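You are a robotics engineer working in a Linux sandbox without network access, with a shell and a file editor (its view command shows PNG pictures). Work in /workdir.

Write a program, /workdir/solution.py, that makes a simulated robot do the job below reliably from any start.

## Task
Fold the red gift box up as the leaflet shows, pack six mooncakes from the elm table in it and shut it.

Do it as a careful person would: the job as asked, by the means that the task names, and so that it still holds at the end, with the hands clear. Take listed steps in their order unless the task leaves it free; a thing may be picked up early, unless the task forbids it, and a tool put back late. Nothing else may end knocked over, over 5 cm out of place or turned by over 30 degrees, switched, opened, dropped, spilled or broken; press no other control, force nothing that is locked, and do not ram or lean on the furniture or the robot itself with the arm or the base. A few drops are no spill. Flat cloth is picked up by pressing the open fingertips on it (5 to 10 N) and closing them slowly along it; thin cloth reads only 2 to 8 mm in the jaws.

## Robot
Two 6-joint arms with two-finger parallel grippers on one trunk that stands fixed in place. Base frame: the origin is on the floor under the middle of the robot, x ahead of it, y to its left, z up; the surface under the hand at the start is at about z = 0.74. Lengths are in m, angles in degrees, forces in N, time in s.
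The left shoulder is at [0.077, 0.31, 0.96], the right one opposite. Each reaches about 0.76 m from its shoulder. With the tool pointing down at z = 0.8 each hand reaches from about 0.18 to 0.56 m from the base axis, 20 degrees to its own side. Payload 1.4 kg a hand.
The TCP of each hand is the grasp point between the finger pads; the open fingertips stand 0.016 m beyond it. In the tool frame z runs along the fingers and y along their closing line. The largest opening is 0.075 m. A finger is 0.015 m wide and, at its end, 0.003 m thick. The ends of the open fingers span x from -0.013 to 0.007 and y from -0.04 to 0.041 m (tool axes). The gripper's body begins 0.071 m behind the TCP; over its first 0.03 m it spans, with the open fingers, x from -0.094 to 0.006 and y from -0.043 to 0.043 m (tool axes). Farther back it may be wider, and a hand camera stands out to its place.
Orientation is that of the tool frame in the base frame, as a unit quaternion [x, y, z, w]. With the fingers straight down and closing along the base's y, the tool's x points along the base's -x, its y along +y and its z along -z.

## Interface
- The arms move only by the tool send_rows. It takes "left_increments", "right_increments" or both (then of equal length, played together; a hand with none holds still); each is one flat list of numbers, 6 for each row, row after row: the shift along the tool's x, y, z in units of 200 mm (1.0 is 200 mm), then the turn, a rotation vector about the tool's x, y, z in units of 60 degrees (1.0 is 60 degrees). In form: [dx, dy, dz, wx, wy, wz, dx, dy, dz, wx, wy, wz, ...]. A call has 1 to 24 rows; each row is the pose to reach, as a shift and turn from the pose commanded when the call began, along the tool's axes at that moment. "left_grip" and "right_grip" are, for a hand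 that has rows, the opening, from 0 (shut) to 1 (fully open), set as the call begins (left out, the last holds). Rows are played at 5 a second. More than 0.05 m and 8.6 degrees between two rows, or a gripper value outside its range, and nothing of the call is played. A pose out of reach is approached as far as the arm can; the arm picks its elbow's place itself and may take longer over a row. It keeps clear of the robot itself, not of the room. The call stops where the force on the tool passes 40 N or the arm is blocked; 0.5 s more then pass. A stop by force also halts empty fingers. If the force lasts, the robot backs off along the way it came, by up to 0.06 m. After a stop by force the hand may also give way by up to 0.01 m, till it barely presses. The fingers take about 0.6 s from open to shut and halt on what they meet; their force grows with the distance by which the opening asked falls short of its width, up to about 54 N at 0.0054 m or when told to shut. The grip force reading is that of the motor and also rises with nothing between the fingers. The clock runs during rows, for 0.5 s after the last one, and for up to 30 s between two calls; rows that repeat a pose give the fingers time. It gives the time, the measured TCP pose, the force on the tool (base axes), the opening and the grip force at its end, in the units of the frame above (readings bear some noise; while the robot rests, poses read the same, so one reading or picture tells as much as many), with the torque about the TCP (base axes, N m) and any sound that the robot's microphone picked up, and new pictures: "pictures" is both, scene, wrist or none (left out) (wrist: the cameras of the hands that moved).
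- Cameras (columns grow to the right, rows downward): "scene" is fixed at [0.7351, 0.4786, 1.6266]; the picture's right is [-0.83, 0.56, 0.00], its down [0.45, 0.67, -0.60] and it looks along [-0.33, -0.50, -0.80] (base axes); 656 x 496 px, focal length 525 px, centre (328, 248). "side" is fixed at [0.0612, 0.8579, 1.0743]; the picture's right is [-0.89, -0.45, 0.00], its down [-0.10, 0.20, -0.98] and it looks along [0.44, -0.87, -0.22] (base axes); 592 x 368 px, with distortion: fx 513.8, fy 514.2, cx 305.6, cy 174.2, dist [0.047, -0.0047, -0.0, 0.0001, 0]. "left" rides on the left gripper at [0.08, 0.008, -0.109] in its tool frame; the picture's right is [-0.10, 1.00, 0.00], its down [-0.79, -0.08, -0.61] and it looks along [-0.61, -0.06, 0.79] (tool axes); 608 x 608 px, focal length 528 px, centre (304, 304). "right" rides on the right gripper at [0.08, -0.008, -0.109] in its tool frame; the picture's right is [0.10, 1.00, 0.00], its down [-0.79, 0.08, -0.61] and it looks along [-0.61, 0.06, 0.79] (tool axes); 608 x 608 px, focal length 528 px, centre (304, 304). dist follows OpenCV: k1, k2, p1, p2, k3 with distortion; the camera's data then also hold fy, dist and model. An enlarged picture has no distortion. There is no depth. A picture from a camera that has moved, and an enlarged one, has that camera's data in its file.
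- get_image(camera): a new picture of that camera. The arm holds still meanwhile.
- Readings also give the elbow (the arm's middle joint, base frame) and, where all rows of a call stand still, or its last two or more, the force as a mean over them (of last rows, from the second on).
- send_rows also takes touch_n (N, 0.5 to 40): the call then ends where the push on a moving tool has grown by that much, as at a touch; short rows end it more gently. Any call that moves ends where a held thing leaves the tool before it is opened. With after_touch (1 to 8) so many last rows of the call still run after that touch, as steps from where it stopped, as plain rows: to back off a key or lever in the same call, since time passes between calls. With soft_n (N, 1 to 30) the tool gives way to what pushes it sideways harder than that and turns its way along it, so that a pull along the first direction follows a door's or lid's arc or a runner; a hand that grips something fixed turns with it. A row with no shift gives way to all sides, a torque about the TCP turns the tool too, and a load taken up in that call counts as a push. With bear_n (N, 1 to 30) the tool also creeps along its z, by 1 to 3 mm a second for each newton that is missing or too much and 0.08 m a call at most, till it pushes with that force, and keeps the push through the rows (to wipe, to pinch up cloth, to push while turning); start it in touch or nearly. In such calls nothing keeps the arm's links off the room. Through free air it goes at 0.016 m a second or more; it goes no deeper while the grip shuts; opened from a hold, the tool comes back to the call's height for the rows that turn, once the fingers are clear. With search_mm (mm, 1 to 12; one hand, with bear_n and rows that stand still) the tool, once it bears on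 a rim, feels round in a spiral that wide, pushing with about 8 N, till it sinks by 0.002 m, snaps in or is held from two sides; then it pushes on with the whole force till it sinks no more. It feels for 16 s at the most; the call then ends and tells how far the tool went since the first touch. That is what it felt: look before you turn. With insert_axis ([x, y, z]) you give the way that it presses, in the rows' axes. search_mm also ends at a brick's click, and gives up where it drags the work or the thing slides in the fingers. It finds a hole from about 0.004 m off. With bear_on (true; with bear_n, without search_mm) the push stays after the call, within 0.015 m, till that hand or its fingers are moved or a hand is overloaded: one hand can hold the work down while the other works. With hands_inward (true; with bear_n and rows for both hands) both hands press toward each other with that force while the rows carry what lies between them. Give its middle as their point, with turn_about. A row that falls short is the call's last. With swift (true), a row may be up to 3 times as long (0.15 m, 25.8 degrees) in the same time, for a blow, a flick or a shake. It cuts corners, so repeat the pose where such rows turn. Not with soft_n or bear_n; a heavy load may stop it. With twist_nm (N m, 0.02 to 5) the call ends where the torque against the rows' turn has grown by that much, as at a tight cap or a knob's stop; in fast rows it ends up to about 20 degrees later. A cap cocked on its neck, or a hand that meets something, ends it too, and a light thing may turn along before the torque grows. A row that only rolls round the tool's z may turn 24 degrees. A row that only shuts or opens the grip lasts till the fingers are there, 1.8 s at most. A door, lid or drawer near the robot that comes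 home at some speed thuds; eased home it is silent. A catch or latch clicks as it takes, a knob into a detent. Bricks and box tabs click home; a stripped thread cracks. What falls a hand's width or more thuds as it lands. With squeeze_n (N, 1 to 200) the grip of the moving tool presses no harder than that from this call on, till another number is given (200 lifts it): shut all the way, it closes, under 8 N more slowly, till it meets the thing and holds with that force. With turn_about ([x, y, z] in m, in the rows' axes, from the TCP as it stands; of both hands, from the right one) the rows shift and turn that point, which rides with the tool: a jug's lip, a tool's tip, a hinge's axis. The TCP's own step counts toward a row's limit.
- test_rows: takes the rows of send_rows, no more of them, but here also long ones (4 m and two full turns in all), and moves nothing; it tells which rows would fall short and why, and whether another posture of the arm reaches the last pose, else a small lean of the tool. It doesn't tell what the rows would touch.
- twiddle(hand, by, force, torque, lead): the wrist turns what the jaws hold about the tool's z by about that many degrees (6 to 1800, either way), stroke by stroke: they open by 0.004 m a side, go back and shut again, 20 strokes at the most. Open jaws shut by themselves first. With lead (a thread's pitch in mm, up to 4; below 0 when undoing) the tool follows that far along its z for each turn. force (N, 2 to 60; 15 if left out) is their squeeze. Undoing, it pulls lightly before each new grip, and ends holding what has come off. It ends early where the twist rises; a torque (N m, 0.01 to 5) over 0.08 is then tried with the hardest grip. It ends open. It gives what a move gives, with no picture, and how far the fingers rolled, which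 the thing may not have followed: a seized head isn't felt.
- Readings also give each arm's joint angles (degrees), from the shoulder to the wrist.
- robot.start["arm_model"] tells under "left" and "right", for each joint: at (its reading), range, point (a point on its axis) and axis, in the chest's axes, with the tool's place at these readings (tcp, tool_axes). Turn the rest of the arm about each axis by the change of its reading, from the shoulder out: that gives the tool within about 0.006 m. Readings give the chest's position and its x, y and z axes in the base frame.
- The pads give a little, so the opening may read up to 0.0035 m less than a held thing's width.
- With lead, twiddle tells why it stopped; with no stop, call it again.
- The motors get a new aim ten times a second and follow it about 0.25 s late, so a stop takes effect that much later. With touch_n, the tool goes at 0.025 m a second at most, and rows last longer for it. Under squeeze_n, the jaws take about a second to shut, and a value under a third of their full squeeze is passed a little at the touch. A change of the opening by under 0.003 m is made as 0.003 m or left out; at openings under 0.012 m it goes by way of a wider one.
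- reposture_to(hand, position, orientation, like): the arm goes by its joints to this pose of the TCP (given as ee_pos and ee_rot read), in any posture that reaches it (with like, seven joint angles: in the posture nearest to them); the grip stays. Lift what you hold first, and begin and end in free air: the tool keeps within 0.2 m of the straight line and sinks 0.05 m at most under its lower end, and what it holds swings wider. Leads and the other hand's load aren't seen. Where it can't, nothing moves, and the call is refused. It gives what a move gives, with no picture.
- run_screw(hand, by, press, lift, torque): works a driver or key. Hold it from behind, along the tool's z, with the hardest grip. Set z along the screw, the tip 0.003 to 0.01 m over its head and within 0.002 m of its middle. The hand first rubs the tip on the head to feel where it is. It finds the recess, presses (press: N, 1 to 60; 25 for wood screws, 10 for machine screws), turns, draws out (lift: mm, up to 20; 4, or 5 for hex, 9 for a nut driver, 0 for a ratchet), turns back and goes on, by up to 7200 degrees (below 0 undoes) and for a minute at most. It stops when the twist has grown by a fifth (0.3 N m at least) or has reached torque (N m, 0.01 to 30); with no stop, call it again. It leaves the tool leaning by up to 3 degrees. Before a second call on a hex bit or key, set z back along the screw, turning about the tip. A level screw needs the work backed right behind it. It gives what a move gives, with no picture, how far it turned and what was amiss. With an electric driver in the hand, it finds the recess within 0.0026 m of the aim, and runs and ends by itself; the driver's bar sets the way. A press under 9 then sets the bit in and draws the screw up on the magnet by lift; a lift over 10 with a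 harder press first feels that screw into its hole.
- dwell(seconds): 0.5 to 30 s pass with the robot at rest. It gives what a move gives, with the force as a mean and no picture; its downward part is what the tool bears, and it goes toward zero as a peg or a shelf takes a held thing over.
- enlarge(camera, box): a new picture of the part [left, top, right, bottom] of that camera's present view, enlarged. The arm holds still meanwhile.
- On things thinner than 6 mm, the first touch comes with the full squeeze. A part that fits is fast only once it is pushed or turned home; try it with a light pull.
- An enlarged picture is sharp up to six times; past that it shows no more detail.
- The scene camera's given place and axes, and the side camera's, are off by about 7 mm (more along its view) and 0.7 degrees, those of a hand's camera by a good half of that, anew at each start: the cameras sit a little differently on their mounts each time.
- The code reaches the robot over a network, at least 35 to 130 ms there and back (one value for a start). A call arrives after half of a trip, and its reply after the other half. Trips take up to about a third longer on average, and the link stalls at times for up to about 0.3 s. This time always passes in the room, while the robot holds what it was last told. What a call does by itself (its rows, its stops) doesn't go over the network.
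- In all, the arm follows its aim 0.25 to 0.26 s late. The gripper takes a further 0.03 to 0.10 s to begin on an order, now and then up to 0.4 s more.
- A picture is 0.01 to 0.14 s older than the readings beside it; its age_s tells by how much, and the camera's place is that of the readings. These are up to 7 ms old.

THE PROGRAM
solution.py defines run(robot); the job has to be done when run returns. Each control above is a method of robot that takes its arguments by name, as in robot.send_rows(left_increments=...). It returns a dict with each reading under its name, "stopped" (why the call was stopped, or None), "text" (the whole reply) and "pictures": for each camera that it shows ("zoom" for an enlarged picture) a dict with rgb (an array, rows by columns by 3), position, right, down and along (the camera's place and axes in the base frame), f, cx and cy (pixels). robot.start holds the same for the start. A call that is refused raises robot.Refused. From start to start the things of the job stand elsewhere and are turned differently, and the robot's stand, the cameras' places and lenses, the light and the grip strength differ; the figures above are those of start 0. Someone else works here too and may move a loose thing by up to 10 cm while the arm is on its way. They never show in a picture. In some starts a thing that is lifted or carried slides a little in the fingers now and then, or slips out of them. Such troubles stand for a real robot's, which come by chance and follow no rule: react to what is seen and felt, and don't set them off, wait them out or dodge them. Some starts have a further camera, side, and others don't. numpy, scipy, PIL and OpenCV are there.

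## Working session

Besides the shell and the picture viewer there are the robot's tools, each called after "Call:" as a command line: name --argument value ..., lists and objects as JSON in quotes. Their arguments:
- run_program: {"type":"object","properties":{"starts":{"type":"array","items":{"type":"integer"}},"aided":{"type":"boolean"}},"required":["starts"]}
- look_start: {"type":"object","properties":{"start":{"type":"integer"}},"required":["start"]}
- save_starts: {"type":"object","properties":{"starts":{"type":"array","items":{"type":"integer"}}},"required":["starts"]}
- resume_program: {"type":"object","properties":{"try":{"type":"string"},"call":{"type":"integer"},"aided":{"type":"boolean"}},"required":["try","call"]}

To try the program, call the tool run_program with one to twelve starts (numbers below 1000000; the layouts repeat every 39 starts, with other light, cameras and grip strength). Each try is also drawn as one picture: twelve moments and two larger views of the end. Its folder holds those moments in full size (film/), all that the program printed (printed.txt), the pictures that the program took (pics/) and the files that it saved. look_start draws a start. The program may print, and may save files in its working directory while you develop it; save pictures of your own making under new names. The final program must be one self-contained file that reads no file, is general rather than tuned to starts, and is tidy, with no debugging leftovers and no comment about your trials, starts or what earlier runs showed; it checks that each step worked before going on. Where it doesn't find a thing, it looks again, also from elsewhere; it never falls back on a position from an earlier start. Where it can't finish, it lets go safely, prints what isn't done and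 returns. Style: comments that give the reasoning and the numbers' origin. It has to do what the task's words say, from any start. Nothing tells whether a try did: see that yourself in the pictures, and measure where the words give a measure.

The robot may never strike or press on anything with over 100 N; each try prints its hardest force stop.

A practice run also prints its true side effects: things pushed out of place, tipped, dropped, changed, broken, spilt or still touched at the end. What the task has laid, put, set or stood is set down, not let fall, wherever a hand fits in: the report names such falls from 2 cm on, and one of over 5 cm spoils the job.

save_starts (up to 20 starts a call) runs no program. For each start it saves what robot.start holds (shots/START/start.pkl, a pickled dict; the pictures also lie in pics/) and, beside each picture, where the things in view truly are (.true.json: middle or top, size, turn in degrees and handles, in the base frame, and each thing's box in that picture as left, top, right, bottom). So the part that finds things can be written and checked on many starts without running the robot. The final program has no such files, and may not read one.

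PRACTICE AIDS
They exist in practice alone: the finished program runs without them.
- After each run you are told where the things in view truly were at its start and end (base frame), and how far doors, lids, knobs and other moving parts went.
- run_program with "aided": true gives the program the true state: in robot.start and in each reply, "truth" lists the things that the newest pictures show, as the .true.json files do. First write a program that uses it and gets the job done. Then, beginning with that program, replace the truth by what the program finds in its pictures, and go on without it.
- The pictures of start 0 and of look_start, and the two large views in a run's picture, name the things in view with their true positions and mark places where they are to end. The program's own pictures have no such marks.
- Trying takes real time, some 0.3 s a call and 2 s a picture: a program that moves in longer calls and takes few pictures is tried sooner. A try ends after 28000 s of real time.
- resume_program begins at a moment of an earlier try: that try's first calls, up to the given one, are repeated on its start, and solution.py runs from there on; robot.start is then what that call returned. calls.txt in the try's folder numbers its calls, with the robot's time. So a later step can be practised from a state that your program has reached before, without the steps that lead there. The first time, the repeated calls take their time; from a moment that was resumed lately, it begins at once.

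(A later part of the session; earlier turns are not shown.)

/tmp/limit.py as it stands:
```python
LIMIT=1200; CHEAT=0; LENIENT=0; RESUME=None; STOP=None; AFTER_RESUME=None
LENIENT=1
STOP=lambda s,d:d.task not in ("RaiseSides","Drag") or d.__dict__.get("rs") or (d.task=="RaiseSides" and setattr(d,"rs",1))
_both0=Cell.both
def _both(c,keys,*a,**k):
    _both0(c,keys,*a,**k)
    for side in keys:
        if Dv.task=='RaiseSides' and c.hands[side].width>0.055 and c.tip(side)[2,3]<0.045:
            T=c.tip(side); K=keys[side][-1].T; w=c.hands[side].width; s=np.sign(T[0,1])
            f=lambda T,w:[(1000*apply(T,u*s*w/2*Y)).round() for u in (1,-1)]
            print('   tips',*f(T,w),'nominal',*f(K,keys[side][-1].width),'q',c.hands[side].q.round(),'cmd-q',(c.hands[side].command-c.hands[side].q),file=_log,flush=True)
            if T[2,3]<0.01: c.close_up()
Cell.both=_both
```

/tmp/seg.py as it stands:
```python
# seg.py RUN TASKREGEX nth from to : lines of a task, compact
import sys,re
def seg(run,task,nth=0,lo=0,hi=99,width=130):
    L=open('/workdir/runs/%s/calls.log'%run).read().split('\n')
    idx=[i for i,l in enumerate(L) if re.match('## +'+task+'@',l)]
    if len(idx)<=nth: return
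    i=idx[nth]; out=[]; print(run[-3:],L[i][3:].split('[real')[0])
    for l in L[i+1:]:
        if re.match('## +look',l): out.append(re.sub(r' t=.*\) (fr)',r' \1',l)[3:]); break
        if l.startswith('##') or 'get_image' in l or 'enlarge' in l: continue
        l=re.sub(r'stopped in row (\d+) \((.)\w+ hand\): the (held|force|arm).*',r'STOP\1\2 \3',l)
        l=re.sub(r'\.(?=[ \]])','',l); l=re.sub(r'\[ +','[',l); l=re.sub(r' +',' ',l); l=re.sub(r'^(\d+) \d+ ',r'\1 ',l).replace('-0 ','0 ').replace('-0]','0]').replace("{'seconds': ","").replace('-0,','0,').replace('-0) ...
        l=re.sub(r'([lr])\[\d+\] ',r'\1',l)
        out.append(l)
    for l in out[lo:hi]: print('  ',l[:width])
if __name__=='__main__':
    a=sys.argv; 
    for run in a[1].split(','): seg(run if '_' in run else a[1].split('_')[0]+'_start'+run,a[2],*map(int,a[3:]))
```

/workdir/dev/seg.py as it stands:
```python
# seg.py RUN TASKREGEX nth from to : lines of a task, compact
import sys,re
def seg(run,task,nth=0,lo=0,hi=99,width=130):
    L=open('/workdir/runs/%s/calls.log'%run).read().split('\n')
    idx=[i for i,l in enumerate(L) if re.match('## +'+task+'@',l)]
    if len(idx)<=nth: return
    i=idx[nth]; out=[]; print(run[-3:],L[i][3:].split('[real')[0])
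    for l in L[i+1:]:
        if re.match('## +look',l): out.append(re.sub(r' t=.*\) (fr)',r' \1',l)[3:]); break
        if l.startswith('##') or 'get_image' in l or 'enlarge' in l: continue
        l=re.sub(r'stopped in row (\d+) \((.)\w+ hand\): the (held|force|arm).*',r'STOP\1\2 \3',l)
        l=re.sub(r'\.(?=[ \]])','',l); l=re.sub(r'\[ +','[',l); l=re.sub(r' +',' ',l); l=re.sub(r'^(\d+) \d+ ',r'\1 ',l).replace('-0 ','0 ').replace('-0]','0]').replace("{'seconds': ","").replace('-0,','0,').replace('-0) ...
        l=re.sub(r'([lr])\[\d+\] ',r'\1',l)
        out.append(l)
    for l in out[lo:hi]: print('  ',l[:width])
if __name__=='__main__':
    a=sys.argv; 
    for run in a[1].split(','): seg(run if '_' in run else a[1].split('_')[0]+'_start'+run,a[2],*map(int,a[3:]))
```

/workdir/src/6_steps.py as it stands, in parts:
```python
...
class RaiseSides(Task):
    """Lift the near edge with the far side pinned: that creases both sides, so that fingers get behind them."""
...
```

```bash
cd /workdir; python3 dev/seg.py 107_start125,129 RaiseSides 1 0 30 220 | cut -c1-230
```

```text
125 RaiseSides@68 0.43 left ((38, 22), 74, 0.03, -30, 1) (0.045, 20, 270, 0)  
   69 l[119 -33 55] w70.0 F[1 0 1] r[-104 43 59] w0.0 F[-1 -2 1] B(0,3,-1) 
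   70 dwell 3.5} 
   72 r[-104 49 3] w0.0 F[0 -1 18] B(0,4,-1) 
   74 l[113 -32 -1] w70.0 F[-1 0 1] B(-1,4,-1) 
   75 l[105 -32 0] w70.3 F[6 0 1] B(-1,4,-1) 
   76 l[74 -25 34] w60.1 F[0 1 -1] B(-1,4,-1) 
   77 l[68 -34 42] w60.1 F[1 0 0] B(-1,4,-1) 
   78 l[75 -29 49] w45.2 F[2 0 0] B(-1,4,-1) 
   79 l[71 -31 108] w30.4 F[-1 2 -2] B(-1,4,-1) 
   80 l[54 -32 162] w19.1 F[-1 0 -1] B(-1,4,-1) 
   81 l[42 -32 145] w19.1 F[0 0 1] B(-1,4,-1) 
   82 l[54 -31 137] w0.0 F[0 0 0] B(-1,4,-1) 
   83 l[54 -31 137] w24.1 F[0 1 0] B(-1,4,-1) 
   84 l[76 -59 182] w24.1 F[0 0 1] B(-1,4,-1) 
   85 r[-102 45 5] w23.8 F[2 0 2] B(-2,3,-1) 
   86 r[-102 67 53] w24.1 F[-2 -4 0] B(-2,3,-1) 
   87 l[231 -110 243] w74.6 F[0 1 1] r[25 273 242] w74.6 F[-1 -1 0] B(-2,3,-1) 
     look@90 t=161 v3 0.7s B(0.440,0.066,160)  | err(1,-3,1.0)   cakes 6+0
129 RaiseSides@50 0.75 left ((38, 22), 55, 0.03, -30, 1) (0.045, 20, 270, 0)  
   51 l[115 -34 55] w70.1 F[0 1 0] r[-108 42 56] w0.0 F[0 1 1] B(-4,-10,0) 
   53 r[-105 47 0] w0.0 F[-1 -1 15] B(-5,-10,0) 
   55 l[117 -31 -2] w70.1 F[-1 0 2] B(-5,-10,0) 
   56 l[104 -31 -2] w70.2 F[6 0 1] B(-5,-10,0) 
   57 l[106 -32 20] w60.4 F[6 -1 0] B(-5,-10,0 t4) sN2 sF4 
   58 l[102 -33 29] w60.4 F[2 0 -1] B(-7,-12,-1 t7) sF7 ba2 
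   59 l[106 -29 39] w45.7 F[5 0 -1] B(-8,-13,-2 t10) sF10 
   60 l[93 -33 97] w29.8 F[0 -1 0] B(-17,-15,-3 t24) sN5 sF24 ba7 wF3 
   61 l[65 -34 149] w19.1 F[-3 -1 -1] B(-31,-15,-3 t39) sF38 ba11 wF5 
   62 l[61 -35 132] w19.1 F[5 0 0] B(-31,-15,-3 t38) 
   63 l[59 -33 134] w2.1 F[2 -1 1] B(-28,-15,-3 t37) sN28 sF37 
   64 l[19 -33 174] w2.1 F[4 -1 -2] B(-47,-15,-4 t52) sN26 sF49 ba15 wF8 
   65 dwell 7} ba15 sN26 sF49 wF8
   66 r[-106 48 51] w0.0 F[-2 -2 -1] B(-54,-13,-3 t49) sN29 ba6 sF35 li2 
   67 r[25 232 242] w74.8 F[0 -1 1] B(-58,-13,-3 t50) sN26 
   68 l[89 -29 47] w1.9 F[0 -1 0] B(-14,-13,-2 t8) sN76 fr2 ba3 
   69 l[90 -31 21] w1.9 F[2 0 4] B(-12,-17,-1 t1) sN93 sF26 
   70 dwell 4} ba2 sN93 sF26
   71 l[108 -28 18] w1.9 F[-1 1 1] B(-4,-14,0) sN55 
   72 l[110 -28 18] w30.0 F[0 0 0] B(-4,-15,0) sN52 
   73 l[135 -55 53] w30.0 F[0 0 -1] B(-4,-15,0) 
   74 l[302 -100 239] w74.8 F[0 0 0] B(-4,-15,0) li0 wF1 
     look@77 t=143 v3 0.8s B(0.465,0.008,149) ba2 sN52 sF26 | err(3,11,-0.4)   cakes 6+0
```

```bash
cd /workdir; grep -h "tips" -A0 runs/121_start*/calls.log | cut -c1-220 | head -30; sed -n 436,455p src/4_sight.py; grep -n "STIFFNESS" src/1_math.py src/3_body.py; grep -h "^ *[0-9]* send" runs/121_start125/calls.log | sed -n 1,3p | cut -c1-400
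```

```text
   tips [149. -27.  -5.] [ 80. -34.   3.] nominal [150. -30.   0.] [ 80. -37.   8.] q [ 39.  30. 124.  18.  91. -66.] cmd-q [-0.2  0.3  0.5  0.5 -0.7  0. ]
--
   tips [141. -27.  -4.] [ 71. -34.   4.] nominal [138. -30.   0.] [ 68. -37.   8.] q [ 38.  32. 121.  21.  91. -66.] cmd-q [-0.5 -0.5 -0.8 -6.   1.  -1.2]
--
   tips [107. -25.  25.] [ 49. -31.  39.] nominal [137. -30.  19.] [ 78. -36.  27.] q [ 38.  27. 120.  19.  93. -67.] cmd-q [ 0.1 -0.2 -0.1 -1.2  0.5 -0.1]
--
   tips [ 97. -31.  35.] [ 39. -37.  52.] nominal [137. -30.  26.] [ 78. -36.  34.] q [ 21.  21. 128.  10.  60. -83.] cmd-q [-0.2 -0.3  0.1  0.6 -0.2 -0.2]
--
   tips [146.   2.   1.] [77. -5. 10.] nominal [150.   0.   0.] [80. -7.  8.] q [ 49.  33. 118.  25.  92. -49.] cmd-q [ 0.1  1.   1.5 -1.6 -0.6  0.2]
--
   tips [145.   2.   2.] [75. -6.  8.] nominal [138.   0.   0.] [68. -7.  8.] q [ 49.  34. 115.  27.  91. -49.] cmd-q [-1.   0.4 -0.3 -7.1  2.5 -1.9]
--
   tips [135.   0.  14.] [74. -6. 21.] nominal [137.   0.  19.] [78. -6. 27.] q [ 49.  32. 116.  28.  92. -50.] cmd-q [-0.2 -1.7 -0.6 -4.   2.4 -1.1]
--
   tips [133.   0.  23.] [73. -6. 31.] nominal [137.   0.  26.] [77. -6. 34.] q [ 34.  20. 135.   5.  65. -62.] cmd-q [-0.6 -1.4 -0.8 -4.5  1.1 -0.8]
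--
   tips [149. -29.  -6.] [ 80. -36.   2.] nominal [150. -30.   0.] [ 80. -37.   8.] q [ 38.  38. 110.  24.  89. -79.] cmd-q [ 0.1  0.4  0.7  0.5 -0.9  0.4]
--
   tips [144. -29.  -3.] [ 75. -36.   4.] nominal [138. -30.   0.] [ 68. -37.   8.] q [ 38.  39. 107.  27.  90. -78.] cmd-q [-0.3  0.  -1.2 -6.6 -0.3 -1. ]
--
   tips [102. -26.  28.] [ 44. -31.  42.] nominal [137. -30.  19.] [ 78. -36.  27.] q [ 38.  35. 106.  24.  90. -79.] cmd-q [-0.3 -0.7  1.  -1.6  0.1 -0.2]
--
   tips [100. -34.  34.] [ 42. -38.  50.] nominal [137. -30.  26.] [ 78. -36.  34.] q [ 24.  33. 108.  23.  58. -95.] cmd-q [-0.4 -0.4  0.3 -0.1 -0.5  0.2]
--
   tips [147.   0.   1.] [79. -7. 10.] nominal [150.   0.   0.] [80. -7.  8.] q [ 50.  30. 122.  23.  96. -55.] cmd-q [-0.1  1.2  0.9 -1.1 -1.3  0. ]
--
   tips [140.  -0.   1.] [70. -8. 10.] nominal [138.   0.   0.] [68. -7.  8.] q [ 49.  32. 119.  24.  95. -56.] cmd-q [-0.4  0.5 -0.8 -6.4  1.3 -0.8]
--
   tips [134.  -1.  17.] [74. -7. 25.] nominal [137.   0.  19.] [78. -6. 27.] q [ 49.  29. 119.  26.  96. -56.] cmd-q [-0.1 -1.1 -1.  -4.5  1.5 -0.7]
--
        return share

    def adjust(self, view, way):
        """Learn from one picture whose camera may be off by so much; gives edge points seen and due."""
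        before = self.x.copy(), self.P.copy()
        self.refine([view], (0.008, 0.004, 0.003, 0.002), self.seek_box([view], way, way * 200, int(way * 50000)))
        seen, due = (n.sum() for n in self.support([view]))
        if seen < 0.5 * due:
            self.x, self.P = before
        return seen, due


# ------------------------------------------------------------------------------------------------
# The table from above: pictures are laid onto a level grid of cells.

CELL = 2 * MM
COOLEST = -0.33  # of wood, against its usual warmth; grey things are at about -0.55
CELLS = np.stack(np.meshgrid(np.arange(0.1, 0.8, CELL), np.arange(-0.64, 0.52, CELL), indexing="ij"), -1)


src/3_body.py:9:STIFFNESS = np.array([80, 80, 80, 10, 10, 10.0])  # N m per radian that a joint lags its command
```

```bash
cd /workdir; cat dev/harness.py | head -150; cat dev/seg.py
```

```text
# ---- dev harness (appended after src). Needs LIMIT, CHEAT, RESUME, STOP from /tmp/limit.py
import pickle, time, os, traceback, sys
np.set_printoptions(precision=1,suppress=True,linewidth=220)
TRUE={'front wall':'front','wall top':'rim','inner wall':'inner','back wall':'back','lid':'lid','lid flap':'flap'}
for _w,_s in (('right',NEAR),('left',FAR)):
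    for _a,_b in (('side','side'),('front ear','front ear'),('back ear','back ear'),('lid wing','wing')): TRUE[_w+' '+_a]=(_b,_s)
def sn(n): return n.replace('cake ','c') if isinstance(n,str) else ''.join(w[0] for w in n[0].split())+'NF'[n[1]<0]
AB={n:(n[:2] if isinstance(n,str) else sn(n)) for n in CREASES}
class Dv: n=0; t=0; now={}; fresh={}; box=None; tilt=0; cakes=[]; views=[]; t0=time.time(); shown={}; task=''; steps=0
_out=open('out.txt','w'); _log=open('calls.log','w')
def say(*a):
    s=' '.join(map(str,a)).replace('np.float64','')
    print(s,file=_out,flush=True); print('## '+s,file=_log,flush=True)
_print=print
def take_truth(r):
    Dv.fresh={}
    for t in r.get('truth') or []:
        if t['name']=='red gift box': Dv.box=on_table(*t['centre'][:2],t['yaw']); Dv.tilt=t.get('tilt',0)
        if 'now' in t and t['name'][13:] in TRUE: Dv.fresh[TRUE[t['name'][13:]]]=t['now']
    Dv.now.update(Dv.fresh)
    if r.get('truth'): Dv.cakes=[t['centre'] for t in r['truth'] if t['name']=='mooncake']
def fs(f): return ' '.join('%s%.0f'%(AB[n],f[n]) for n in CREASES if abs(f.get(n,0))>1.5)
_call=Cell.call
def call(c,name,**a):
    Dv.n+=1
    try: r=_call(c,name,**a)
    except Trouble as e: say('   REFUSED',Dv.n,e); raise
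    Dv.t=r.get('time',Dv.t); take_truth(r); Dv.last=r
    if name=='send_rows':
        L=[]
        for s in SIDES:
            if s+'_increments' in a:
                T=c.tip(s); L.append('%s[%d] %s w%.1f F%s'%(s[0],len(a[s+'_increments'])//6,(T[:3,3]*1000).round(),c.hands[s].width*1000,(np.array(r[s+'_ft_force'])@c.belief.box[:3,:3]).round()))
        ch={n:v for n,v in Dv.fresh.items() if abs(v-Dv.shown.get(n,0))>1.5}; Dv.shown.update(ch)
        bx=''
        if Dv.box is not None:
            D=inverse(c.belief.box)@Dv.box; bx='B(%.0f,%.0f,%.0f%s)'%(D[0,3]*1000,D[1,3]*1000,yaw_of(D),' t%d'%Dv.tilt if Dv.tilt else '')
        print(Dv.n,'%.0f'%Dv.t,*L,bx,' '.join('%s%.0f'%(AB[n],v) for n,v in ch.items()),r['stopped'] or '',r.get('heard') or '',file=_log,flush=True)
        short=[v for k,v in r.items() if 'out of reach' in k]
        if r['stopped'] or short or r.get('heard'): say('   call',Dv.n,(r['stopped'] or '')[:110],str(short)[:170] if short else '',r.get('heard') or '')
    else: print(Dv.n,'%.0f'%Dv.t,name,a if name!='enlarge' else '',fs(Dv.fresh) if name=='dwell' else '',file=_log,flush=True)
    return r
Cell.call=call
_vinit=View.__init__
def vinit(v,picture,hands,name):
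    _vinit(v,picture,hands,name); v.raw=dict(call=Dv.n,name=name,picture={k:x for k,x in picture.items() if k!='rgb'},hands={s:dict(read=h.read,q=h.q,width=h.width) for s,h in hands.items()},truth=dict(box=Dv.box,fresh=dict(Dv.fresh),now=dict(Dv.now),cakes=Dv.cakes))
    Dv.views.append(v)
View.__init__=vinit
def record(kind,c,before):
    os.makedirs('rec',exist_ok=True)
    pickle.dump(dict(kind=kind,task=Dv.task,before=before,after=(c.belief.x,c.belief.P),room=dict(vars(c.room)),start=Dv.start,views=[dict(v.raw,png=cv2.imencode('.png',v.rgb,[cv2.IMWRITE_PNG_COMPRESSION,1])[1]) for v in Dv.views]),open('rec/%04d_%s.pkl'%(Dv.n,kind),'wb')); Dv.views=[]
def compare(c,fresh):
    if Dv.box is None: return '',False
    D=inverse(Dv.box)@c.belief.box; f=c.belief.folds
    bad={n:f[n]-v for n,v in fresh.items() if abs(f[n]-v)>4}
    return 'err(%.0f,%.0f,%.1f) '%(D[0,3]*1000,D[1,3]*1000,yaw_of(D))+' '.join('%s%+.0f'%(AB[n],v) for n,v in bad.items()), length(D[:2,3])>.02 or abs(yaw_of(D))>5 or any(abs(v)>12 for v in bad.values())
def checkpoint(c):
    os.makedirs('cp',exist_ok=True)
    pickle.dump(dict(n=Dv.n,x=c.belief.x,P=c.belief.P,belief=dict(vars(c.belief)),room=dict(vars(c.room)),hands={s:{k:v for k,v in vars(h).items() if k!='chain'} for s,h in c.hands.items()},
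        rest={k:v for k,v in vars(c).items() if k not in ('robot','hands','belief','room','scene')},start=Dv.start,scene=Dv.scene,now=Dv.now),open('cp/%d.pkl'%Dv.n,'wb'))
_adj=Belief.adjust
def adj(b,*a):
    Dv.adj=r=_adj(b,*a); return r
Belief.adjust=adj; Dv.adj=None
def watched(name):
    f=getattr(Cell,name)
    def g(c,*a,**k):
        before=c.belief.x.copy(),c.belief.P.copy(); Dv.views=[]; t=time.process_time(); err=None
        try: res=f(c,*a,**k)
        except Trouble as e: err=e
        fresh={}
        for v in Dv.views: fresh.update(v.raw['truth']['fresh'])
        nv=len(Dv.views); record(name,c,before); text,bad=compare(c,fresh)
        if name!='glance' and Dv.box is not None:
            stale={n:v for n,v in Dv.now.items() if n not in fresh and abs(c.belief.folds[n]-v)>12}
            if stale: text+=' STALE? '+' '.join('%s=%.0f'%(AB[n],c.belief.folds[n]) for n in stale); bad=True; fresh.update(stale)
        if name=='glance':
            print('## glance',a,text,err or '',Dv.adj,file=_log,flush=True)
            if err and str(Dv.task).startswith('cake') and LENIENT: say('   glance failed (ignored)',Dv.adj); err=res=None
        else:
            say('  %s@%d t=%.0f v%d %.1fs'%(name,Dv.n,Dv.t,nv,time.process_time()-t),'B(%.3f,%.3f,%.0f)'%(*c.belief.box[:2,3],yaw_of(c.belief.box)%360),fs(Dv.now if Dv.box is not None else c.belief.folds),'|',text,'VISION FAIL' if bad or err else '', 'cakes %d+%d'%(len(c.room.loose),len(c.room.packed)))
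            if CHEAT and (bad or err) and Dv.box is not None:
                c.belief.box=Dv.box; c.belief.expect(fresh); err=None; res=None
            if not err: checkpoint(c)
        if err: raise err
        return res
    setattr(Cell,name,g)
for _n in ('look','glance','calibrate'): watched(_n)
def _subs(c):
    for s in c.__subclasses__(): yield s; yield from _subs(s)
def _wrapdo(C):
    f=C.__dict__['do']
    def do(s,way,aid):
        Dv.task=s.name; w=way
        if STOP and STOP(s,Dv): say('STOP before',s.name); raise SystemExit
        Dv.steps+=1
        say('%s@%d'%(sn(s.name),Dv.n),'%.2f'%getattr(s,'planned',9),w.side,w.how,aid.how if aid else '',('-> (%.2f,%.2f,%.0f)'%(*s.goal[:2,3],yaw_of(s.goal)%360)) if hasattr(s,'goal') else '%s->%s'%((way.task.cake[:2]*1000).round(),(apply(s.cell.belief.box,aid.task.top)[:2]*1000).round()) if isinstance(s,MoveCake) else '','[real %.0f cpu %.0f]'%(time.time()-Dv.t0,time.process_time()))
        try: return f(s,way,aid)
        except Trouble as e: say('  TROUBLE@%d'%Dv.n,str(e)[:160],'in',[fr.name+':%d'%fr.lineno for fr in traceback.extract_tb(e.__traceback__)][1:4]); raise
    C.do=do
def _wrapplan(C):
    f=C.__dict__['plan']
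    def plan(s,box,*a,**k):
        r=f(s,box,*a,**k)
        if np.allclose(box,s.cell.belief.box): s.planned=r[0]
        return r
    C.plan=plan
for _C in [Task]+list(_subs(Task)):
    if 'do' in _C.__dict__: _wrapdo(_C)
    if 'plan' in _C.__dict__: _wrapplan(_C)
_init=Cell.__init__
def cinit(c,robot):
    if not RESUME:
        Dv.start={k:v for k,v in robot.start.items() if k not in ('pictures','truth','text')}; Dv.scene=robot.start['pictures']['scene']; take_truth(robot.start)
        return _init(c,robot)
    def far(f):
        hs=pickle.load(open(f,'rb'))['hands']; return sum(length(hs[s]['read'][:3,3]-robot.start[s+'_ee_pos']) for s in SIDES)
    cp=pickle.load(open(min(__import__('glob').glob('/workdir/runs/%s*/cp/*.pkl'%RESUME[0] if RESUME[1] is None else '/workdir/runs/%s*/cp/%s.pkl'%RESUME),key=far),'rb')); Dv.n,Dv.start,Dv.scene,Dv.now=cp['n'],cp['start'],cp['scene'],cp['now']; start=cp['start']; c.robot=robot
    chest=pose(np.transpose(start["chest axes"]),start["chest position"])
    c.hands={s:Hand(s,Chain(start["arm_model"][s],chest),start) for s in SIDES}
    for s in SIDES: vars(c.hands[s]).update(cp['hands'][s])
    c.belief,c.room=Belief(),Room(); c.belief.x,c.belief.P=cp['x'],cp['P']; vars(c.belief).update(cp.get('belief',{})); vars(c.room).update(cp['room']); vars(c).update(cp['rest']); c.scene=View(cp['scene'],c.hands,'scene')
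    Cell.calibrate=lambda c:None
    if AFTER_RESUME: AFTER_RESUME(c)
Cell.__init__=cinit
_run=run
def run(robot):
    try: _run(robot); say('END')
    except SystemExit: pass
    except Exception: say(traceback.format_exc()); raise
    finally: say('[sim %.0f calls %d real %.0f cpu %.0f rss %d]'%(Dv.t,Dv.n,time.time()-Dv.t0,time.process_time(),__import__('resource').getrusage(0).ru_maxrss//1024))
# seg.py RUN TASKREGEX nth from to : lines of a task, compact
import sys,re
def seg(run,task,nth=0,lo=0,hi=99,width=130):
    L=open('/workdir/runs/%s/calls.log'%run).read().split('\n')
    idx=[i for i,l in enumerate(L) if re.match('## +'+task+'@',l)]
    if len(idx)<=nth: return
    i=idx[nth]; out=[]; print(run[-3:],L[i][3:].split('[real')[0])
    for l in L[i+1:]:
        if re.match('## +look',l): out.append(re.sub(r' t=.*\) (fr)',r' \1',l)[3:]); break
        if l.startswith('##') or 'get_image' in l or 'enlarge' in l: continue
        l=re.sub(r'stopped in row (\d+) \((.)\w+ hand\): the (held|force|arm).*',r'STOP\1\2 \3',l)
        l=re.sub(r'\.(?=[ \]])','',l); l=re.sub(r'\[ +','[',l); l=re.sub(r' +',' ',l); l=re.sub(r'^(\d+) \d+ ',r'\1 ',l).replace('-0 ','0 ').replace('-0]','0]').replace("{'seconds': ","").replace('-0,','0,').replace('-0)','0)')
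        l=re.sub(r'([lr])\[\d+\] ',r'\1',l)
        out.append(l)
    for l in out[lo:hi]: print('  ',l[:width])
if __name__=='__main__':
    a=sys.argv; 
    for run in a[1].split(','): seg(run if '_' in run else a[1].split('_')[0]+'_start'+run,a[2],*map(int,a[3:]))
```

```bash
cd /workdir; grep -n "take_edge\|\.land(" src/6_steps.py; python3 - <<'E'
import re,glob
for f in sorted(glob.glob('runs/10[037]_start*/calls.log')):
    L=open(f).read().split('\n')
    for i,l in enumerate(L):
        if l.startswith('## RaiseSides@'):
            seg=[x for x in L[i+1:i+25] if not x.startswith('##')]
            s=[x for x in seg if re.search(r'w(69|70)\.\d',x)]
            z=[re.search(r'\[\d+\] \[([^\]]*)\] w(?:69|70)\.\d F\[([^\]]*)\]',x) for x in s]
            fail=any('TROUBLE' in x for x in L[i+1:i+32])
            print(f[5:17],[ (m[1].split()[-1],m[2].split()[-1]) for m in z if m][1:3],'FAIL' if fail else '')
E
```

```text
78:def take_edge(cell, side, keys):
80:    cell.land(side, keys[1])
100:        cell.land(side, key)
153:        self.cell.land(way.side, self.keys(*way.how)[1])
238:        take_edge(cell, side, keys)
362:        take_edge(cell, side, keys)
428:            cell.land(side, rim)
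483:        take_edge(cell, side, keys)
100_start63/ [('6.', '7.'), ('5.', '6.')] 
100_start64/ [('4.', '7.'), ('5.', '4.')] 
100_start65/ [('-2.', '3.'), ('-2.', '1.')] FAIL
100_start65/ [('4.', '6.'), ('4.', '3.')] 
100_start67/ [('6.', '7.'), ('6.', '4.')] 
100_start68/ [('-1.', '3.'), ('-0.', '1.')] FAIL
100_start68/ [('5.', '9.'), ('4.', '5.')] 
100_start70/ [('5.', '7.'), ('5.', '5.')] 
100_start72/ [('6.', '7.'), ('7.', '2.')] 
100_start76/ [('5.', '8.'), ('5.', '6.')] 
100_start77/ [('5.', '7.'), ('5.', '4.')] 
100_start92/ [('-1.', '2.'), ('-0.', '-0.')] FAIL
100_start92/ [('-1.', '2.'), ('-0.', '2.')] FAIL
100_start92/ [('5.', '5.'), ('5.', '6.')] 
103_start117 [('5.', '7.'), ('5.', '-0.')] 
103_start118 [('5.', '7.'), ('4.', '6.')] 
103_start119 [('5.', '7.'), ('5.', '6.')] 
103_start120 [('6.', '8.'), ('5.', '4.')] 
103_start121 [('5.', '7.'), ('6.', '4.')] 
103_start122 [('5.', '8.'), ('5.', '2.')] 
103_start123 [('5.', '7.'), ('4.', '5.')] 
103_start124 [('6.', '7.'), ('6.', '5.')] 
103_start64/ [('4.', '7.'), ('4.', '3.')] 
103_start65/ [('-2.', '1.'), ('-2.', '0.')] 
107_start125 [('-1.', '0.'), ('-0.', '1.')] FAIL
107_start125 [('-1.', '1.'), ('-0.', '1.')] FAIL
107_start125 [('-1.', '2.'), ('0.', '3.')] 
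107_start126 [('4.', '7.'), ('5.', '4.')] 
107_start127 [('-0.', '5.'), ('1.', '6.')] FAIL
107_start127 [('5.', '7.'), ('5.', '6.')] 
107_start128 [('4.', '6.'), ('5.', '3.')] 
107_start129 [('-2.', '2.'), ('-1.', '3.')] FAIL
107_start129 [('-2.', '2.'), ('-2.', '1.')] 
107_start130 [('5.', '7.'), ('6.', '4.')] 
107_start131 [('4.', '6.'), ('5.', '4.')] 
107_start132 [('4.', '7.'), ('4.', '4.')] 
107_start133 [('-1.', '3.'), ('-1.', '0.')] 
107_start134 [('-1.', '0.'), ('-0.', '3.')] FAIL
107_start134 [('5.', '7.'), ('5.', '7.')] 
```

```bash
cd /workdir; python3 - <<'E'
import re,glob
for f in sorted(glob.glob('runs/10[037]_start*/calls.log')):
    L=open(f).read().split('\n')
    for i,l in enumerate(L):
        if l.startswith('## RaiseSides@'):
            seg=[x for x in L[i+1:i+25] if not x.startswith('##')]
            gl=[x for x in L[i+1:i+12] if x.startswith('## glance')]
            s=[x for x in seg if re.search(r'w(69|70)\.\d',x)]
            z=[re.search(r'\[\d+\] \[([^\]]*)\] w(?:69|70)\.\d F\[([^\]]*)\]',x) for x in s]
            B=[x for x in L[:i] if 'B(0.' in x][-1]
            print(f[5:17],[ (m[1].split()[-1],m[2].split()[-1]) for m in z if m][1:2],re.search(r'(left|right) \(\(.*?1\)',l)[0],re.search(r'B\(0\.[^)]*\)',B)[0],re.sub(r'np.int64','',gl[-1][10:]) if gl else '')
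E
```

```text
100_start63/ [('6.', '7.')] right ((38, 22), 74, -0.03, 30, -1) B(0.458,0.007,193) ('right',) err(-2,1,0.3)   (np.float64(37.04103546234421), np.float64(38.056280139165))
100_start64/ [('4.', '7.')] left ((38, 22), 74, 0.03, 30, -1) B(0.458,0.033,146) ('left',) err(9,7,-0.2)   (np.float64(40.25846539114629), np.float64(41.59906452584826))
100_start65/ [('-2.', '3.')] left ((30, 30), 74, 0.03, -30, 1) B(0.409,-0.037,175) ('left',) err(-5,-0,0.1)   (np.float64(34.10037022425125), np.float64(34.616324562499265))
100_start65/ [('4.', '6.')] left ((38, 22), 74, 0.03, -30, 1) B(0.428,0.024,170) ('left',) err(-3,-0,0.2)   (np.float64(34.46582447689734), np.float64(35.01752424523527))
100_start67/ [('6.', '7.')] right ((30, 30), 74, 0, 30, -1) B(0.416,-0.017,186) ('right',) err(7,-1,0.2)   (np.float64(33.938264516110344), np.float64(34.96276856508773))
100_start68/ [('-1.', '3.')] left ((38, 22), 74, -0.03, -30, 1) B(0.418,-0.007,156) ('left',) err(-6,1,0.2)   (np.float64(48.94083498836214), np.float64(49.5586023357744))
100_start68/ [('5.', '9.')] left ((38, 22), 74, 0, -30, 1) B(0.418,-0.007,157) ('left',) err(-5,2,0.4)   (np.float64(40.698689722062966), np.float64(41.2983149433982))
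100_start70/ [('5.', '7.')] right ((38, 22), 74, -0.03, 30, -1) B(0.428,0.053,197) ('right',) err(2,-3,0.0)   (np.float64(34.46657241192477), np.float64(35.434704545907294))
100_start72/ [('6.', '7.')] left ((38, 22), 74, -0.03, -30, 1) B(0.416,-0.028,152) ('left',) err(-2,-1,0.0)   (np.float64(49.08898059823265), np.float64(49.72430352950557))
100_start76/ [('5.', '8.')] right ((38, 22), 74, 0.03, 30, -1) B(0.414,0.028,203) ('right',) err(5,0,-0.2)   (np.float64(41.76391779387909), np.float64(43.140798486174205))
100_start77/ [('5.', '7.')] left ((30, 30), 74, 0.03, -30, 1) B(0.418,0.015,176) ('left',) err(7,-1,-0.0)   (np.float64(36.00613657284935), np.float64(36.60098011615654))
100_start92/ [('-1.', '2.')] left ((38, 22), 74, 0.03, -30, 1) B(0.392,0.015,167) ('left',) err(10,2,-0.0)   (np.float64(33.18533705529489), np.float64(34.86894583060475))
100_start92/ [('-1.', '2.')] left ((30, 30), 74, 0.03, -30, 1) B(0.390,0.016,167) ('left',) err(9,2,0.4)   (np.float64(35.472540290950704), np.float64(37.15951489149913))
100_start92/ [('5.', '5.')] left ((38, 22), 74, 0, -30, 1) B(0.432,0.038,164) ('left',) err(10,1,0.7)   (np.float64(38.19789769185905), np.float64(38.539151204407396))
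103_start117 [('5.', '7.')] left ((30, 30), 55, 0.03, 30, -1) B(0.502,0.012,145) ('left',) err(-1,2,-0.7)   (np.float64(41.22002749277784), np.float64(42.53967887673449))
103_start118 [('5.', '7.')] right ((30, 30), 55, -0.03, 30, -1) B(0.494,0.067,203) ('right',) err(2,-4,-0.0)   (np.float64(36.783815340240956), np.float64(37.747680160827954))
103_start119 [('5.', '7.')] right ((38, 22), 74, 0, 30, -1) B(0.454,-0.021,195) ('right',) err(8,-3,0.3)   (np.float64(34.388401088143965), np.float64(36.50602769252712))
103_start120 [('6.', '8.')] left ((30, 30), 74, 0.03, -30, 1) B(0.378,-0.014,174) ('left',) err(2,0,-0.2)   (np.float64(37.41418185947521), np.float64(38.3044896649104))
103_start121 [('5.', '7.')] right ((38, 22), 74, 0, 30, -1) B(0.388,0.006,187) ('right',) err(4,-2,-0.2)   (np.float64(30.856754181726362), np.float64(31.871775129735152))
103_start122 [('5.', '8.')] left ((38, 22), 74, 0, -30, 1) B(0.477,0.032,166) ('left',) err(1,-1,0.3)   (np.float64(38.101548429960374), np.float64(38.40498282949916))
103_start123 [('5.', '7.')] right ((38, 22), 74, -0.03, 30, -1) B(0.437,0.036,190) ('right',) err(-6,-0,0.5)   (np.float64(31.79831717915661), np.float64(32.55000839681368))
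103_start124 [('6.', '7.')] left ((30, 30), 74, 0.03, -30, 1) B(0.367,-0.085,154) ('left',) err(4,3,-0.4)   (np.float64(36.667942427966466), np.float64(37.54493659577591))
103_start64/ [('4.', '7.')] left ((38, 22), 74, 0.03, 30, -1) B(0.458,0.033,146) ('left',) err(9,7,-0.2)   (np.float64(40.348604916061866), np.float64(41.478676054080836))
103_start65/ [('-2.', '1.')] left ((30, 30), 74, 0.03, -30, 1) B(0.408,-0.037,175) ('left',) err(-4,-0,0.0)   (np.float64(33.86642765055129), np.float64(34.58257041783376))
107_start125 [('-1.', '0.')] left ((30, 30), 74, 0.03, -30, 1) B(0.440,0.066,161) ('left',) err(1,-3,0.5)   (np.float64(34.635613485225015), np.float64(35.405402180624684))
107_start125 [('-1.', '1.')] left ((38, 22), 74, 0.03, -30, 1) B(0.440,0.066,160) ('left',) err(1,-4,0.8)   (np.float64(33.52500668260012), np.float64(34.62759378271001))
107_start125 [('-1.', '2.')] left ((38, 22), 74, 0.03, -30, 1) B(0.440,0.066,160) ('left',) err(1,-4,0.8)   (np.float64(33.138911075161054), np.float64(34.133077700328194))
107_start126 [('4.', '7.')] left ((38, 22), 74, 0.03, -30, 1) B(0.425,0.032,173) ('left',) err(10,2,-0.7)   (np.float64(34.58472649849654), np.float64(35.016360647612515))
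107_start127 [('-0.', '5.')] left ((38, 22), 74, 0, -30, 1) B(0.413,0.049,167) ('left',) err(1,2,-0.5)   (np.float64(38.51792766867163), np.float64(39.307547659699594))
107_start127 [('5.', '7.')] left ((38, 22), 74, 0.03, -30, 1) B(0.409,0.049,167) ('left',) err(2,3,0.3)   (np.float64(36.08703192077395), np.float64(38.12581796298812))
107_start128 [('4.', '6.')] left ((38, 22), 74, 0.03, -30, 1) B(0.472,0.008,157) ('left',) err(6,-1,-0.3)   (np.float64(33.945845431664374), np.float64(34.89449780447498))
107_start129 [('-2.', '2.')] left ((30, 30), 55, 0.03, -30, 1) B(0.465,0.004,148) ('left',) err(5,9,-1.0)   (np.float64(35.36038124878331), np.float64(36.15262287650869))
107_start129 [('-2.', '2.')] left ((38, 22), 55, 0.03, -30, 1) B(0.462,0.005,149) ('left',) err(5,10,-0.5)   (np.float64(34.58616745498227), np.float64(35.07812753857292))
107_start130 [('5.', '7.')] left ((38, 22), 74, 0.03, -30, 1) B(0.381,0.033,153) ('left',) err(5,7,0.1)   (np.float64(38.72290824741257), np.float64(39.66363630108195))
107_start131 [('4.', '6.')] left ((38, 22), 74, 0, -30, 1) B(0.437,0.037,164) ('left',) err(8,4,-0.3)   (np.float64(40.38407401674476), np.float64(40.749401583993595))
107_start132 [('4.', '7.')] left ((30, 30), 55, -0.03, -30, 1) B(0.425,-0.105,146) ('left',) err(2,4,0.1)   (np.float64(50.40885534297118), np.float64(51.41511154633404))
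107_start133 [('-1.', '3.')] left ((30, 30), 74, 0.03, -30, 1) B(0.403,-0.009,169) ('left',) err(-3,-1,-0.3)   (np.float64(36.21737416616234), np.float64(37.34411494824494))
107_start134 [('-1.', '0.')] left ((38, 22), 74, 0, -30, 1) B(0.407,0.049,159) ('left',) err(-1,5,0.3)   (np.float64(38.36265779291837), np.float64(39.05762583226573))
107_start134 [('5.', '7.')] left ((38, 22), 74, 0.03, -30, 1) B(0.402,0.050,160) ('left',) err(-1,2,-0.6)   (np.float64(34.40936562817589), np.float64(35.87716435984639))
```

```bash
cd /workdir; sed -n 331,640p src/6_steps.py
```

```text
    def cost(self, over, lean, flip, ahead):
        return (OVER - over) / 40 + ahead / 200 + lean / 400


class CreaseRim(Task):
    """Crease the rim before the wall goes up: it is the stiffer of the two creases and would stay flat."""

    sides = ("left",)
    grid = [(12, 20), (0, -0.018, 0.018), (-30, 30), FLIPS]
    together = [(np.s_[:LIFT_KEYS + 1], ALL)]
    # The front, rim and inner creases, and the push inward and down. With the front wall upright
    # against the sides, the push bends the rim more than the crease beyond it; then the wall is laid
    # down again over it.
    STAGES = ((70, 10, 9, 1, 4), (82, 13, 13, 1, 4), (90, 16, 15, 2.5, 10), (90, 22, 17, 4.5, 18), (86, 38, 14, 4, 16),
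              (60, 62, 14, 0, 12), (30, 88, 12, 0, 10), (4, 112, 10, 0, 11), (28, 58, 4, 0, 0))

    def __init__(self, cell):
        super().__init__(cell)
        self.helper = Hold(cell, (0.025, 0.046), 22)

    def keys(self, lean, *how):
        def shape(u):
            return {"front": 58 * u, "rim": 9 * min(u / 0.45, 1), "inner": 7 * min(u / 0.45, 1)}, FLAT

        bite = Bite("inner", *how)
        keys = [bite.held(dict(zip(FRONT, stage)), 0.024, force=stage[3] * Y - stage[4] * Z) for stage in self.STAGES]
        return bite.lift(shape, lean, 4.5, (4, 2.5)) + keys + [keys[-1].but(back=0.05, width=0.03)]

    def do(self, way, aid):
        cell, side, keys = self.cell, way.side, self.approach(way, aid)
        take_edge(cell, side, keys)
        keys = keys[LIFT_KEYS:]
        cell.do(side, keys[0], pace=SLOW)
        self.helper.leave(aid, way)
        cell.belief.expect({"front": 23, "rim": 63, "inner": 3})
        for key in keys[1:-2]:
            cell.do(side, key, pace=CREEP, hold=1)
        cell.wait(SETTING)
        cell.do(side, keys[-2])
        cell.let_go(side, keys[-2], 0.03)


class RollFront(Task):
    """The outer finger pushes the front wall upright; the other rides on the inner wall and rolls it down.

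    While the inner wall slopes by less than some 55 degrees, its edge would stick to the pad, so the
    jaws narrow before the fingertip has slid past it. From 62 degrees on the tabs scrape over the floor
    and lever the rim up. Higher up, the pad's friction would stop that, so the jaws shut low.
    """

    sides = ("left",)
    grid = [SLANTS[:5], FLIPS]
    # The outer fingertip, the way to the other, the push, and the creases as they then are.
    STAGES = (((162, 65), (27, 36), (0, 0), ()), ((162, 11), (27, 36), (0, 0), ()), ((140, 11), (27, 36), (0, 0), ()),
              ((120, 17), (27, 36), (1, 0), (36, 68, 4)), ((97, 21), (27, 36), (2, 0), (50, 70, 4)),
              ((85, 24), (27, 36), (5, 0), (70, 65, 4)), ((76, 26), (27, 36), (6, 0), (90, 60, 3)),
              ((76, 26), (32, 27), (6, -1), (90, 75, 4)), ((76, 25), (33, 17), (6, -3), (90, 92, 8)),
              ((76, 23), (33, 9), (6, -4), (90, 96, 25)), ((76, 19), (30.6, 5), (5, -5), (90, 97, 35)),
              ((76, 16), (27.7, 3), (4, -5), (90, 97, 45)), ((76, 6), (28, 0), (3, -5), (90, 97, 55)),
              ((76, 6), (24, 0), (2, -3), (90, 92, 66)), ((76, 6), (19, 0), (1, -2), (90, 82, 86)),
              ((77, 6), (13, 0), (0, -1), (90, 70, 108)))

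    def __init__(self, cell):
        super().__init__(cell)
        self.helper = Hold(cell, (0.04, 0.058), 16, (0, 15, 30, 42))

    def keys(self, slant, flip):
        keys = [beak("front", *stage[:3], slant, flip, zip(FRONT, stage[3])) for stage in self.STAGES]
        top = keys[-1].but(0.02 * Z, force=-21 * Z)
        return keys + [top, top.but([0, 0.002, 0.018], width=0, force=-18 * Z)]

    def cost(self, slant, flip):
        return abs(slant) / 200

    def do(self, way, aid):
        cell, side, (*keys, top, rim), extra = self.cell, way.side, self.approach(way, aid), 0
        cell.do(side, *keys[1:3])
        cell.do(side, *keys[3:7], pace=CREEP, hold=2)
        for key in keys[7:]:
            for go in range(6):
                cell.do(side, key.but(force=key.force - extra * Z), pace=CREEP, hold=1, grip=key.width if go else None)
                # An ear that stands proud holds the roof up, and with it the hand; that takes more push.
                high, wide = cell.tip(side)[2, 3] - key.T[2, 3], cell.hands[side].width - key.width
                extra = np.clip(extra + 500 * (high - 0.002), 0, 17)
                if go and high < 0.004 and wide < 0.002:
                    break
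                if go > 1 and wide > 0.004 and key.width < 0.026:
                    raise Trouble("the inner wall has jammed")
        cell.belief.expect({**LOCKED, "rim": 72, "inner": 106})
        for squeeze in (17, 25, 34):
            if cell.clicks < 2:
                self.lock(side, keys[-1], top, squeeze)
        cell.let_go(side, top)
        if cell.clicks < 2:
            # The tabs may be in the slots' mouths by now, and then a press on the rim sends them home.
            cell.do(side, rim.slack(0.012 * Z), grip=0, hold=2)
            cell.land(side, rim)
            cell.wait(1)
            cell.do(side, rim.slack(), rim.slack(0.03 * Z))
        self.helper.release(aid)
        if cell.clicks < 2:
            raise Trouble("the tabs haven't clicked")

    def lock(self, side, low, top, squeeze):
        """Squeezed flat, the inner wall has its tabs over their slots; a push from higher up drags them in.

        For that the outer pad has to slide, so this second squeeze is light. On a stiff wall the jaws
        may overshoot the force that is asked; then they take hold anew.
        """
        cell, free = self.cell, {"grip": 0.014, "squeeze_n": FULL_SQUEEZE, "hold": 3}
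        cell.do(side, low, pace=SLOW, hold=1)
        cell.do(side, low, grip=0, squeeze_n=squeeze, hold=12)
        for here, light in ((low, 7), (top.slack(), 5), (top.slack(), 3)):
            cell.do(side, here, **free)
            if cell.clicks >= 2:
                return
            cell.do(side, top.slack(), pace=SLOW, hold=1)
            cell.do(side, top.slack(), grip=0, squeeze_n=light, hold=9)
            if cell.hands[side].squeeze < 16:
                break
        for force in (6, 12, 18, 23):
            if cell.clicks < 2 and cell.tip(side)[2, 3] > 0.009:
                cell.do(side, top.but(force=-force * Z), pace=(0.004, 3, 3), hold=3)
        # Opened while it still pushes, the hand would hit the floor.
        here = Key(cell.tip(side))
        cell.do(side, here, hold=1)
        cell.do(side, here, **free)


class LiftLid(Task):
    """Take the flap's edge off the table and pull it up, which creases the lid and the back wall."""

    sides = ("right",)
    grid = [(14, 22), (0, -0.04, 0.04), (-30, 30), FLIPS]

    def __init__(self, cell):
        super().__init__(cell)
        self.helper = Hold(cell, (0.02, 0.035), 26)

    def keys(self, lean, *how):
        def shape(u):
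            soft = np.interp(u, [0, 0.6, 1], [0, 1, 0.45])
            return {"back": 50 * u - 12 * soft, "lid": 11 * soft, "flap": 1.5 * soft}, FLAT

        bite = Bite("flap", *how)
        eased = bite.held({"back": 30, "lid": 26}, 0.017)
        return bite.lift(shape, lean, 4, (1.5, 0.5)) + [bite.held({"back": 60, "lid": 25}, 0.017, force=12 * Z),
                                                        eased, eased.but(back=0.05, width=0.03)]

    def do(self, way, aid):
        cell, side, keys = self.cell, way.side, self.approach(way, aid)
        take_edge(cell, side, keys)
        cell.belief.expect({"back": 31, "lid": 22})
        cell.do(side, keys[-3])
        cell.wait(5)
        cell.do(side, keys[-2])
        cell.let_go(side, keys[-2], 0.03)
        self.helper.release(aid)


class FoldWing(FoldTab):
    """A wing has to stand quite square, or its edge lands on top of the side as the lid comes down.

    So the last turn goes on by the 4 degrees that the wrist lags, and it is held for longer. The lid
    follows the hand easily, so it may be raised or lowered to suit the wrist.
    """

    sides = ("right",)
    grid = [(25, 35, 45, 55, 65, 80), FLIPS, (0, 25, 50), (0, -10, 10)]
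    place, lag, setting = (0.42, 0.06, 156), 4, 2 * SETTING

    def __init__(self, cell, name):
        self.cell, self.name, self.helper = cell, name, Clamp(cell)

    def keys(self, slant, flip, ahead, raised):
        sign, rest = PANELS[self.name][2][1], self.folds
        bite = Bite(self.name, sign * 0.036, -sign * slant, flip)

        def at(angle, raised=0, width=0.004):
            return bite.held({"back": rest["back"] + raised, "lid": rest["lid"], self.name: angle}, 0.018, width=width)

        now, first = at(rest[self.name]).T, min(rest[self.name] + ahead, 100)
        start = at(first, width=0.03 + 0.0003 * ahead)
        start = start.but(now[:3, 3] - start.T[:3, 3], folds={})
        return [start.but(-0.05 * now[:3, 2]), start, at(first), at((first + 115) / 2, raised / 2), at(115, raised),
                at(OVER, raised), at(92), at(92, width=0.022).but(back=0.05)]

    def cost(self, slant, flip, ahead, raised):
        return ahead / 300 + abs(raised) / 200


class FoldFlap(FoldTab):
    """The flap is left short of square: its spring against the front wall is what keeps the lid shut."""

    sides = ("right",)
    grid = [(30, 20, 10), (0, -0.04, 0.04), SLANTS, FLIPS]
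    name, place = "flap", (0.42, 0.06, 166)

    def __init__(self, cell):
        self.cell, self.helper = cell, Clamp(cell)

    def keys(self, low, *how):
        bite, rest = Bite("flap", *how), self.folds
        start = bite.held(rest, 0.016, width=0.034)

        def at(raised, angle, **rest):
            return bite.held({"back": raised / 2, "lid": raised / 2, "flap": angle}, 0.017, **rest)

        return [start.but(back=0.05), start, start.but(width=0.004),
                at((low + rest["back"] + rest["lid"]) / 2, max(60, rest["flap"])), at(low, 95),
                at(low, 120, force=2 * Y - 2 * Z), at(45, 68), at(45, 68, width=0.022).but(back=0.05)]

    def cost(self, low, along, slant, flip):
        return (30 - low) / 200 + abs(slant) / 400


def shut_by(gap, flap=70):
    """The creases with the lid so many degrees short of level."""
    return {"back": 88, "lid": 92 - gap, "flap": flap}


class PushLid(Task):
    """The shut fingers sweep the back wall upright from behind, push the lid over, and brace the wall."""

    grid = [(45, 55), SLANTS[:5], FLIPS]

    def keys(self, lean, *how):
        def finger(point, tilt, force, folds):
            return beak("back", point, 2 * heading(90 - tilt)[1::-1], force, *how, folds)

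        def on(back, lid, out, tilt, force=(0, 0), off=1):
            folds = {"back": back, "lid": lid}
            return finger(outside("lid", out, folds, off), tilt, force, folds)

        back, lid = self.folds["back"], self.folds["lid"]
        if lid < 40:
            behind = np.interp(back + lid, [30, 60], [0, 28])  # a lid that stands high may still be sinking back
            sweep = [on(back, lid, 175, 55, off=25 + behind), on(back, lid, 112, 55, off=22 + behind),
                     on(max(back, 30), 40, 108, 55), on(max(back, 45), 55, 85, 52, (1, 0)),
                     on(58, 52, 40, 50, (3, 0)), finger((87, 31), 48, (6, 0), {"back": 72, "lid": 35}),
                     finger((76, 28), 45, (7, 0), {"back": 90, "lid": 30}),
                     on(88, -8, 60, 50, off=25), on(88, 2, 110, 50, off=8),
                     on(88, 30, 80, 45, (4, -3), 0), on(88, 48, 73, 42, (2.7, -2.7), 0), on(88, 60, 65, 42, (1.8, -3), 0)]
        else:
            # A lid that has been shut before gives way sooner than the wall, and its wings would land
            # on the back ears. So it is pushed close to its crease, and more lightly once the wall stands.
            sweep = [on(back, lid, 90, 55, off=45), on(back, lid, 28, 52, off=20)] + [
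                on(np.interp(u, [0, 4], [back, 88]), np.interp(u, [0, 4], [lid, 53]), 28, 48,
                   (np.interp(u, [0, 4, 6, 9], [1, 6, 5, 3]), np.interp(u, [0, 3, 9], [0, -1, -2.5])), 0) for u in range(10)]
        return sweep + [on(88, 66, 52, 42, off=30)] + [
            finger(point, lean, (force, 0), shut_by(20))
            for point, force in (((110, 85), 0), ((105, 27), 0), ((77, 27), 1), ((77, 27), 8), ((100, 32), 0), ((120, 90), 0))]

    def cost(self, lean, slant, flip):
        return abs(slant) / 200


class ShutLid(Task):
    """The left hand lays one finger's face on the flap and the other's tip on the lid, and turns both down.

    So pushed the flap stands well past square, and its edge passes inside the front wall. Before
    that, this hand bears on the front wall's outer edge so that the right one can't push the box away.
    """

    sides = ("left",)
    grid = [SLANTS[:5], FLIPS]
    together = [(np.s_[1:2], np.s_[:12]), (np.s_[2:6], np.s_[11:12]), (np.s_[5:6], np.s_[12:15]), (np.s_[6:14], np.s_[15:17])]
    place = FoldFlap.place
    SPAN, PACE = 54, (0.008, 6, 6)

    def __init__(self, cell):
        super().__init__(cell)
        self.helper = PushLid(cell)

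    def keys(self, slant, flip):
        def key(gap, force, angle=19, span=self.SPAN, short=0, up=0):
            """The inner fingertip on the lid, and the outer one so many degrees below the lid's plane."""
            inner = outside("lid", 138 - self.SPAN / np.cos(np.radians(19)) + short, shut_by(gap)) + (0, up)
            across = span * heading(angle - gap)[:2]
            jaws = beak("front", (inner - across) * [-1, 1], across, force, slant, flip,
                        shut_by(gap, 70 if short > 10 else 90 + max(angle, 0)))
            # On the wide lid the whole corner of a slanted finger tells.
            return jaws.but(corner_rise(slant) * Z, at=jaws.width / 2 * np.sign(jaws.T[1, 1]) * Y)

        # At a gap of 10 degrees the flap's edge is inside while the outer fingertip is still above the
        # rim. There the jaws open, since that finger would jam in the box or drag the flap out again.
        seat, ready = beak("front", (76, 36), (7, 7.5), (0, -8), slant, flip), key(21, (0, 0), short=36, up=60)
        return [seat.slack([0, -0.012, 0.04]), seat, seat.slack([0, -0.04, 0.004], 0.022), ready.but(-0.05 * Y), ready,
                key(21, (0, -3), short=36), key(22, (2, -3), short=14),
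                key(23, (7, -4)), key(16, (7, -4), 18), key(10.5, (7, -4), 16), key(9.5, (2, -4), 15),
                key(8, (0, -4), 9, 75, 1), key(5, (0, -7), 2, 75, 1), key(1, (0, -8), -4, 75, 1), key(1, (0, 0), -4, 75, 1, 60)]

    def cost(self, slant, flip):
        return abs(slant) / 300

    def do(self, way, aid):
        cell, left = self.cell, self.keys(*way.how)
        cell.travel({"left": left[0], "right": self.helper.keys(*aid.how)[0].but(width=0)})
        cell.glance("left")
        right = self.helper.keys(*aid.how)
        cell.do("left", left[1].slack(back=0.006), left[1].slack(-0.002 * Z), left[1], pace=SLOW)
        cell.do("right", right[1])
        for part in (right[2:7], right[7:12]):
            cell.both({"right": part, "left": [left[1].but(force=left[1].force - key.force * Y) for key in part]},
                      (0.012, 6, 6))
            cell.wait(4)
        cell.belief.expect({"back": 88, "lid": 60})
        cell.do("left", left[1].slack(), left[1].slack(back=0.022), *left[2:4])
        cell.do("left", left[4], grip=left[4].width, hold=1)
```

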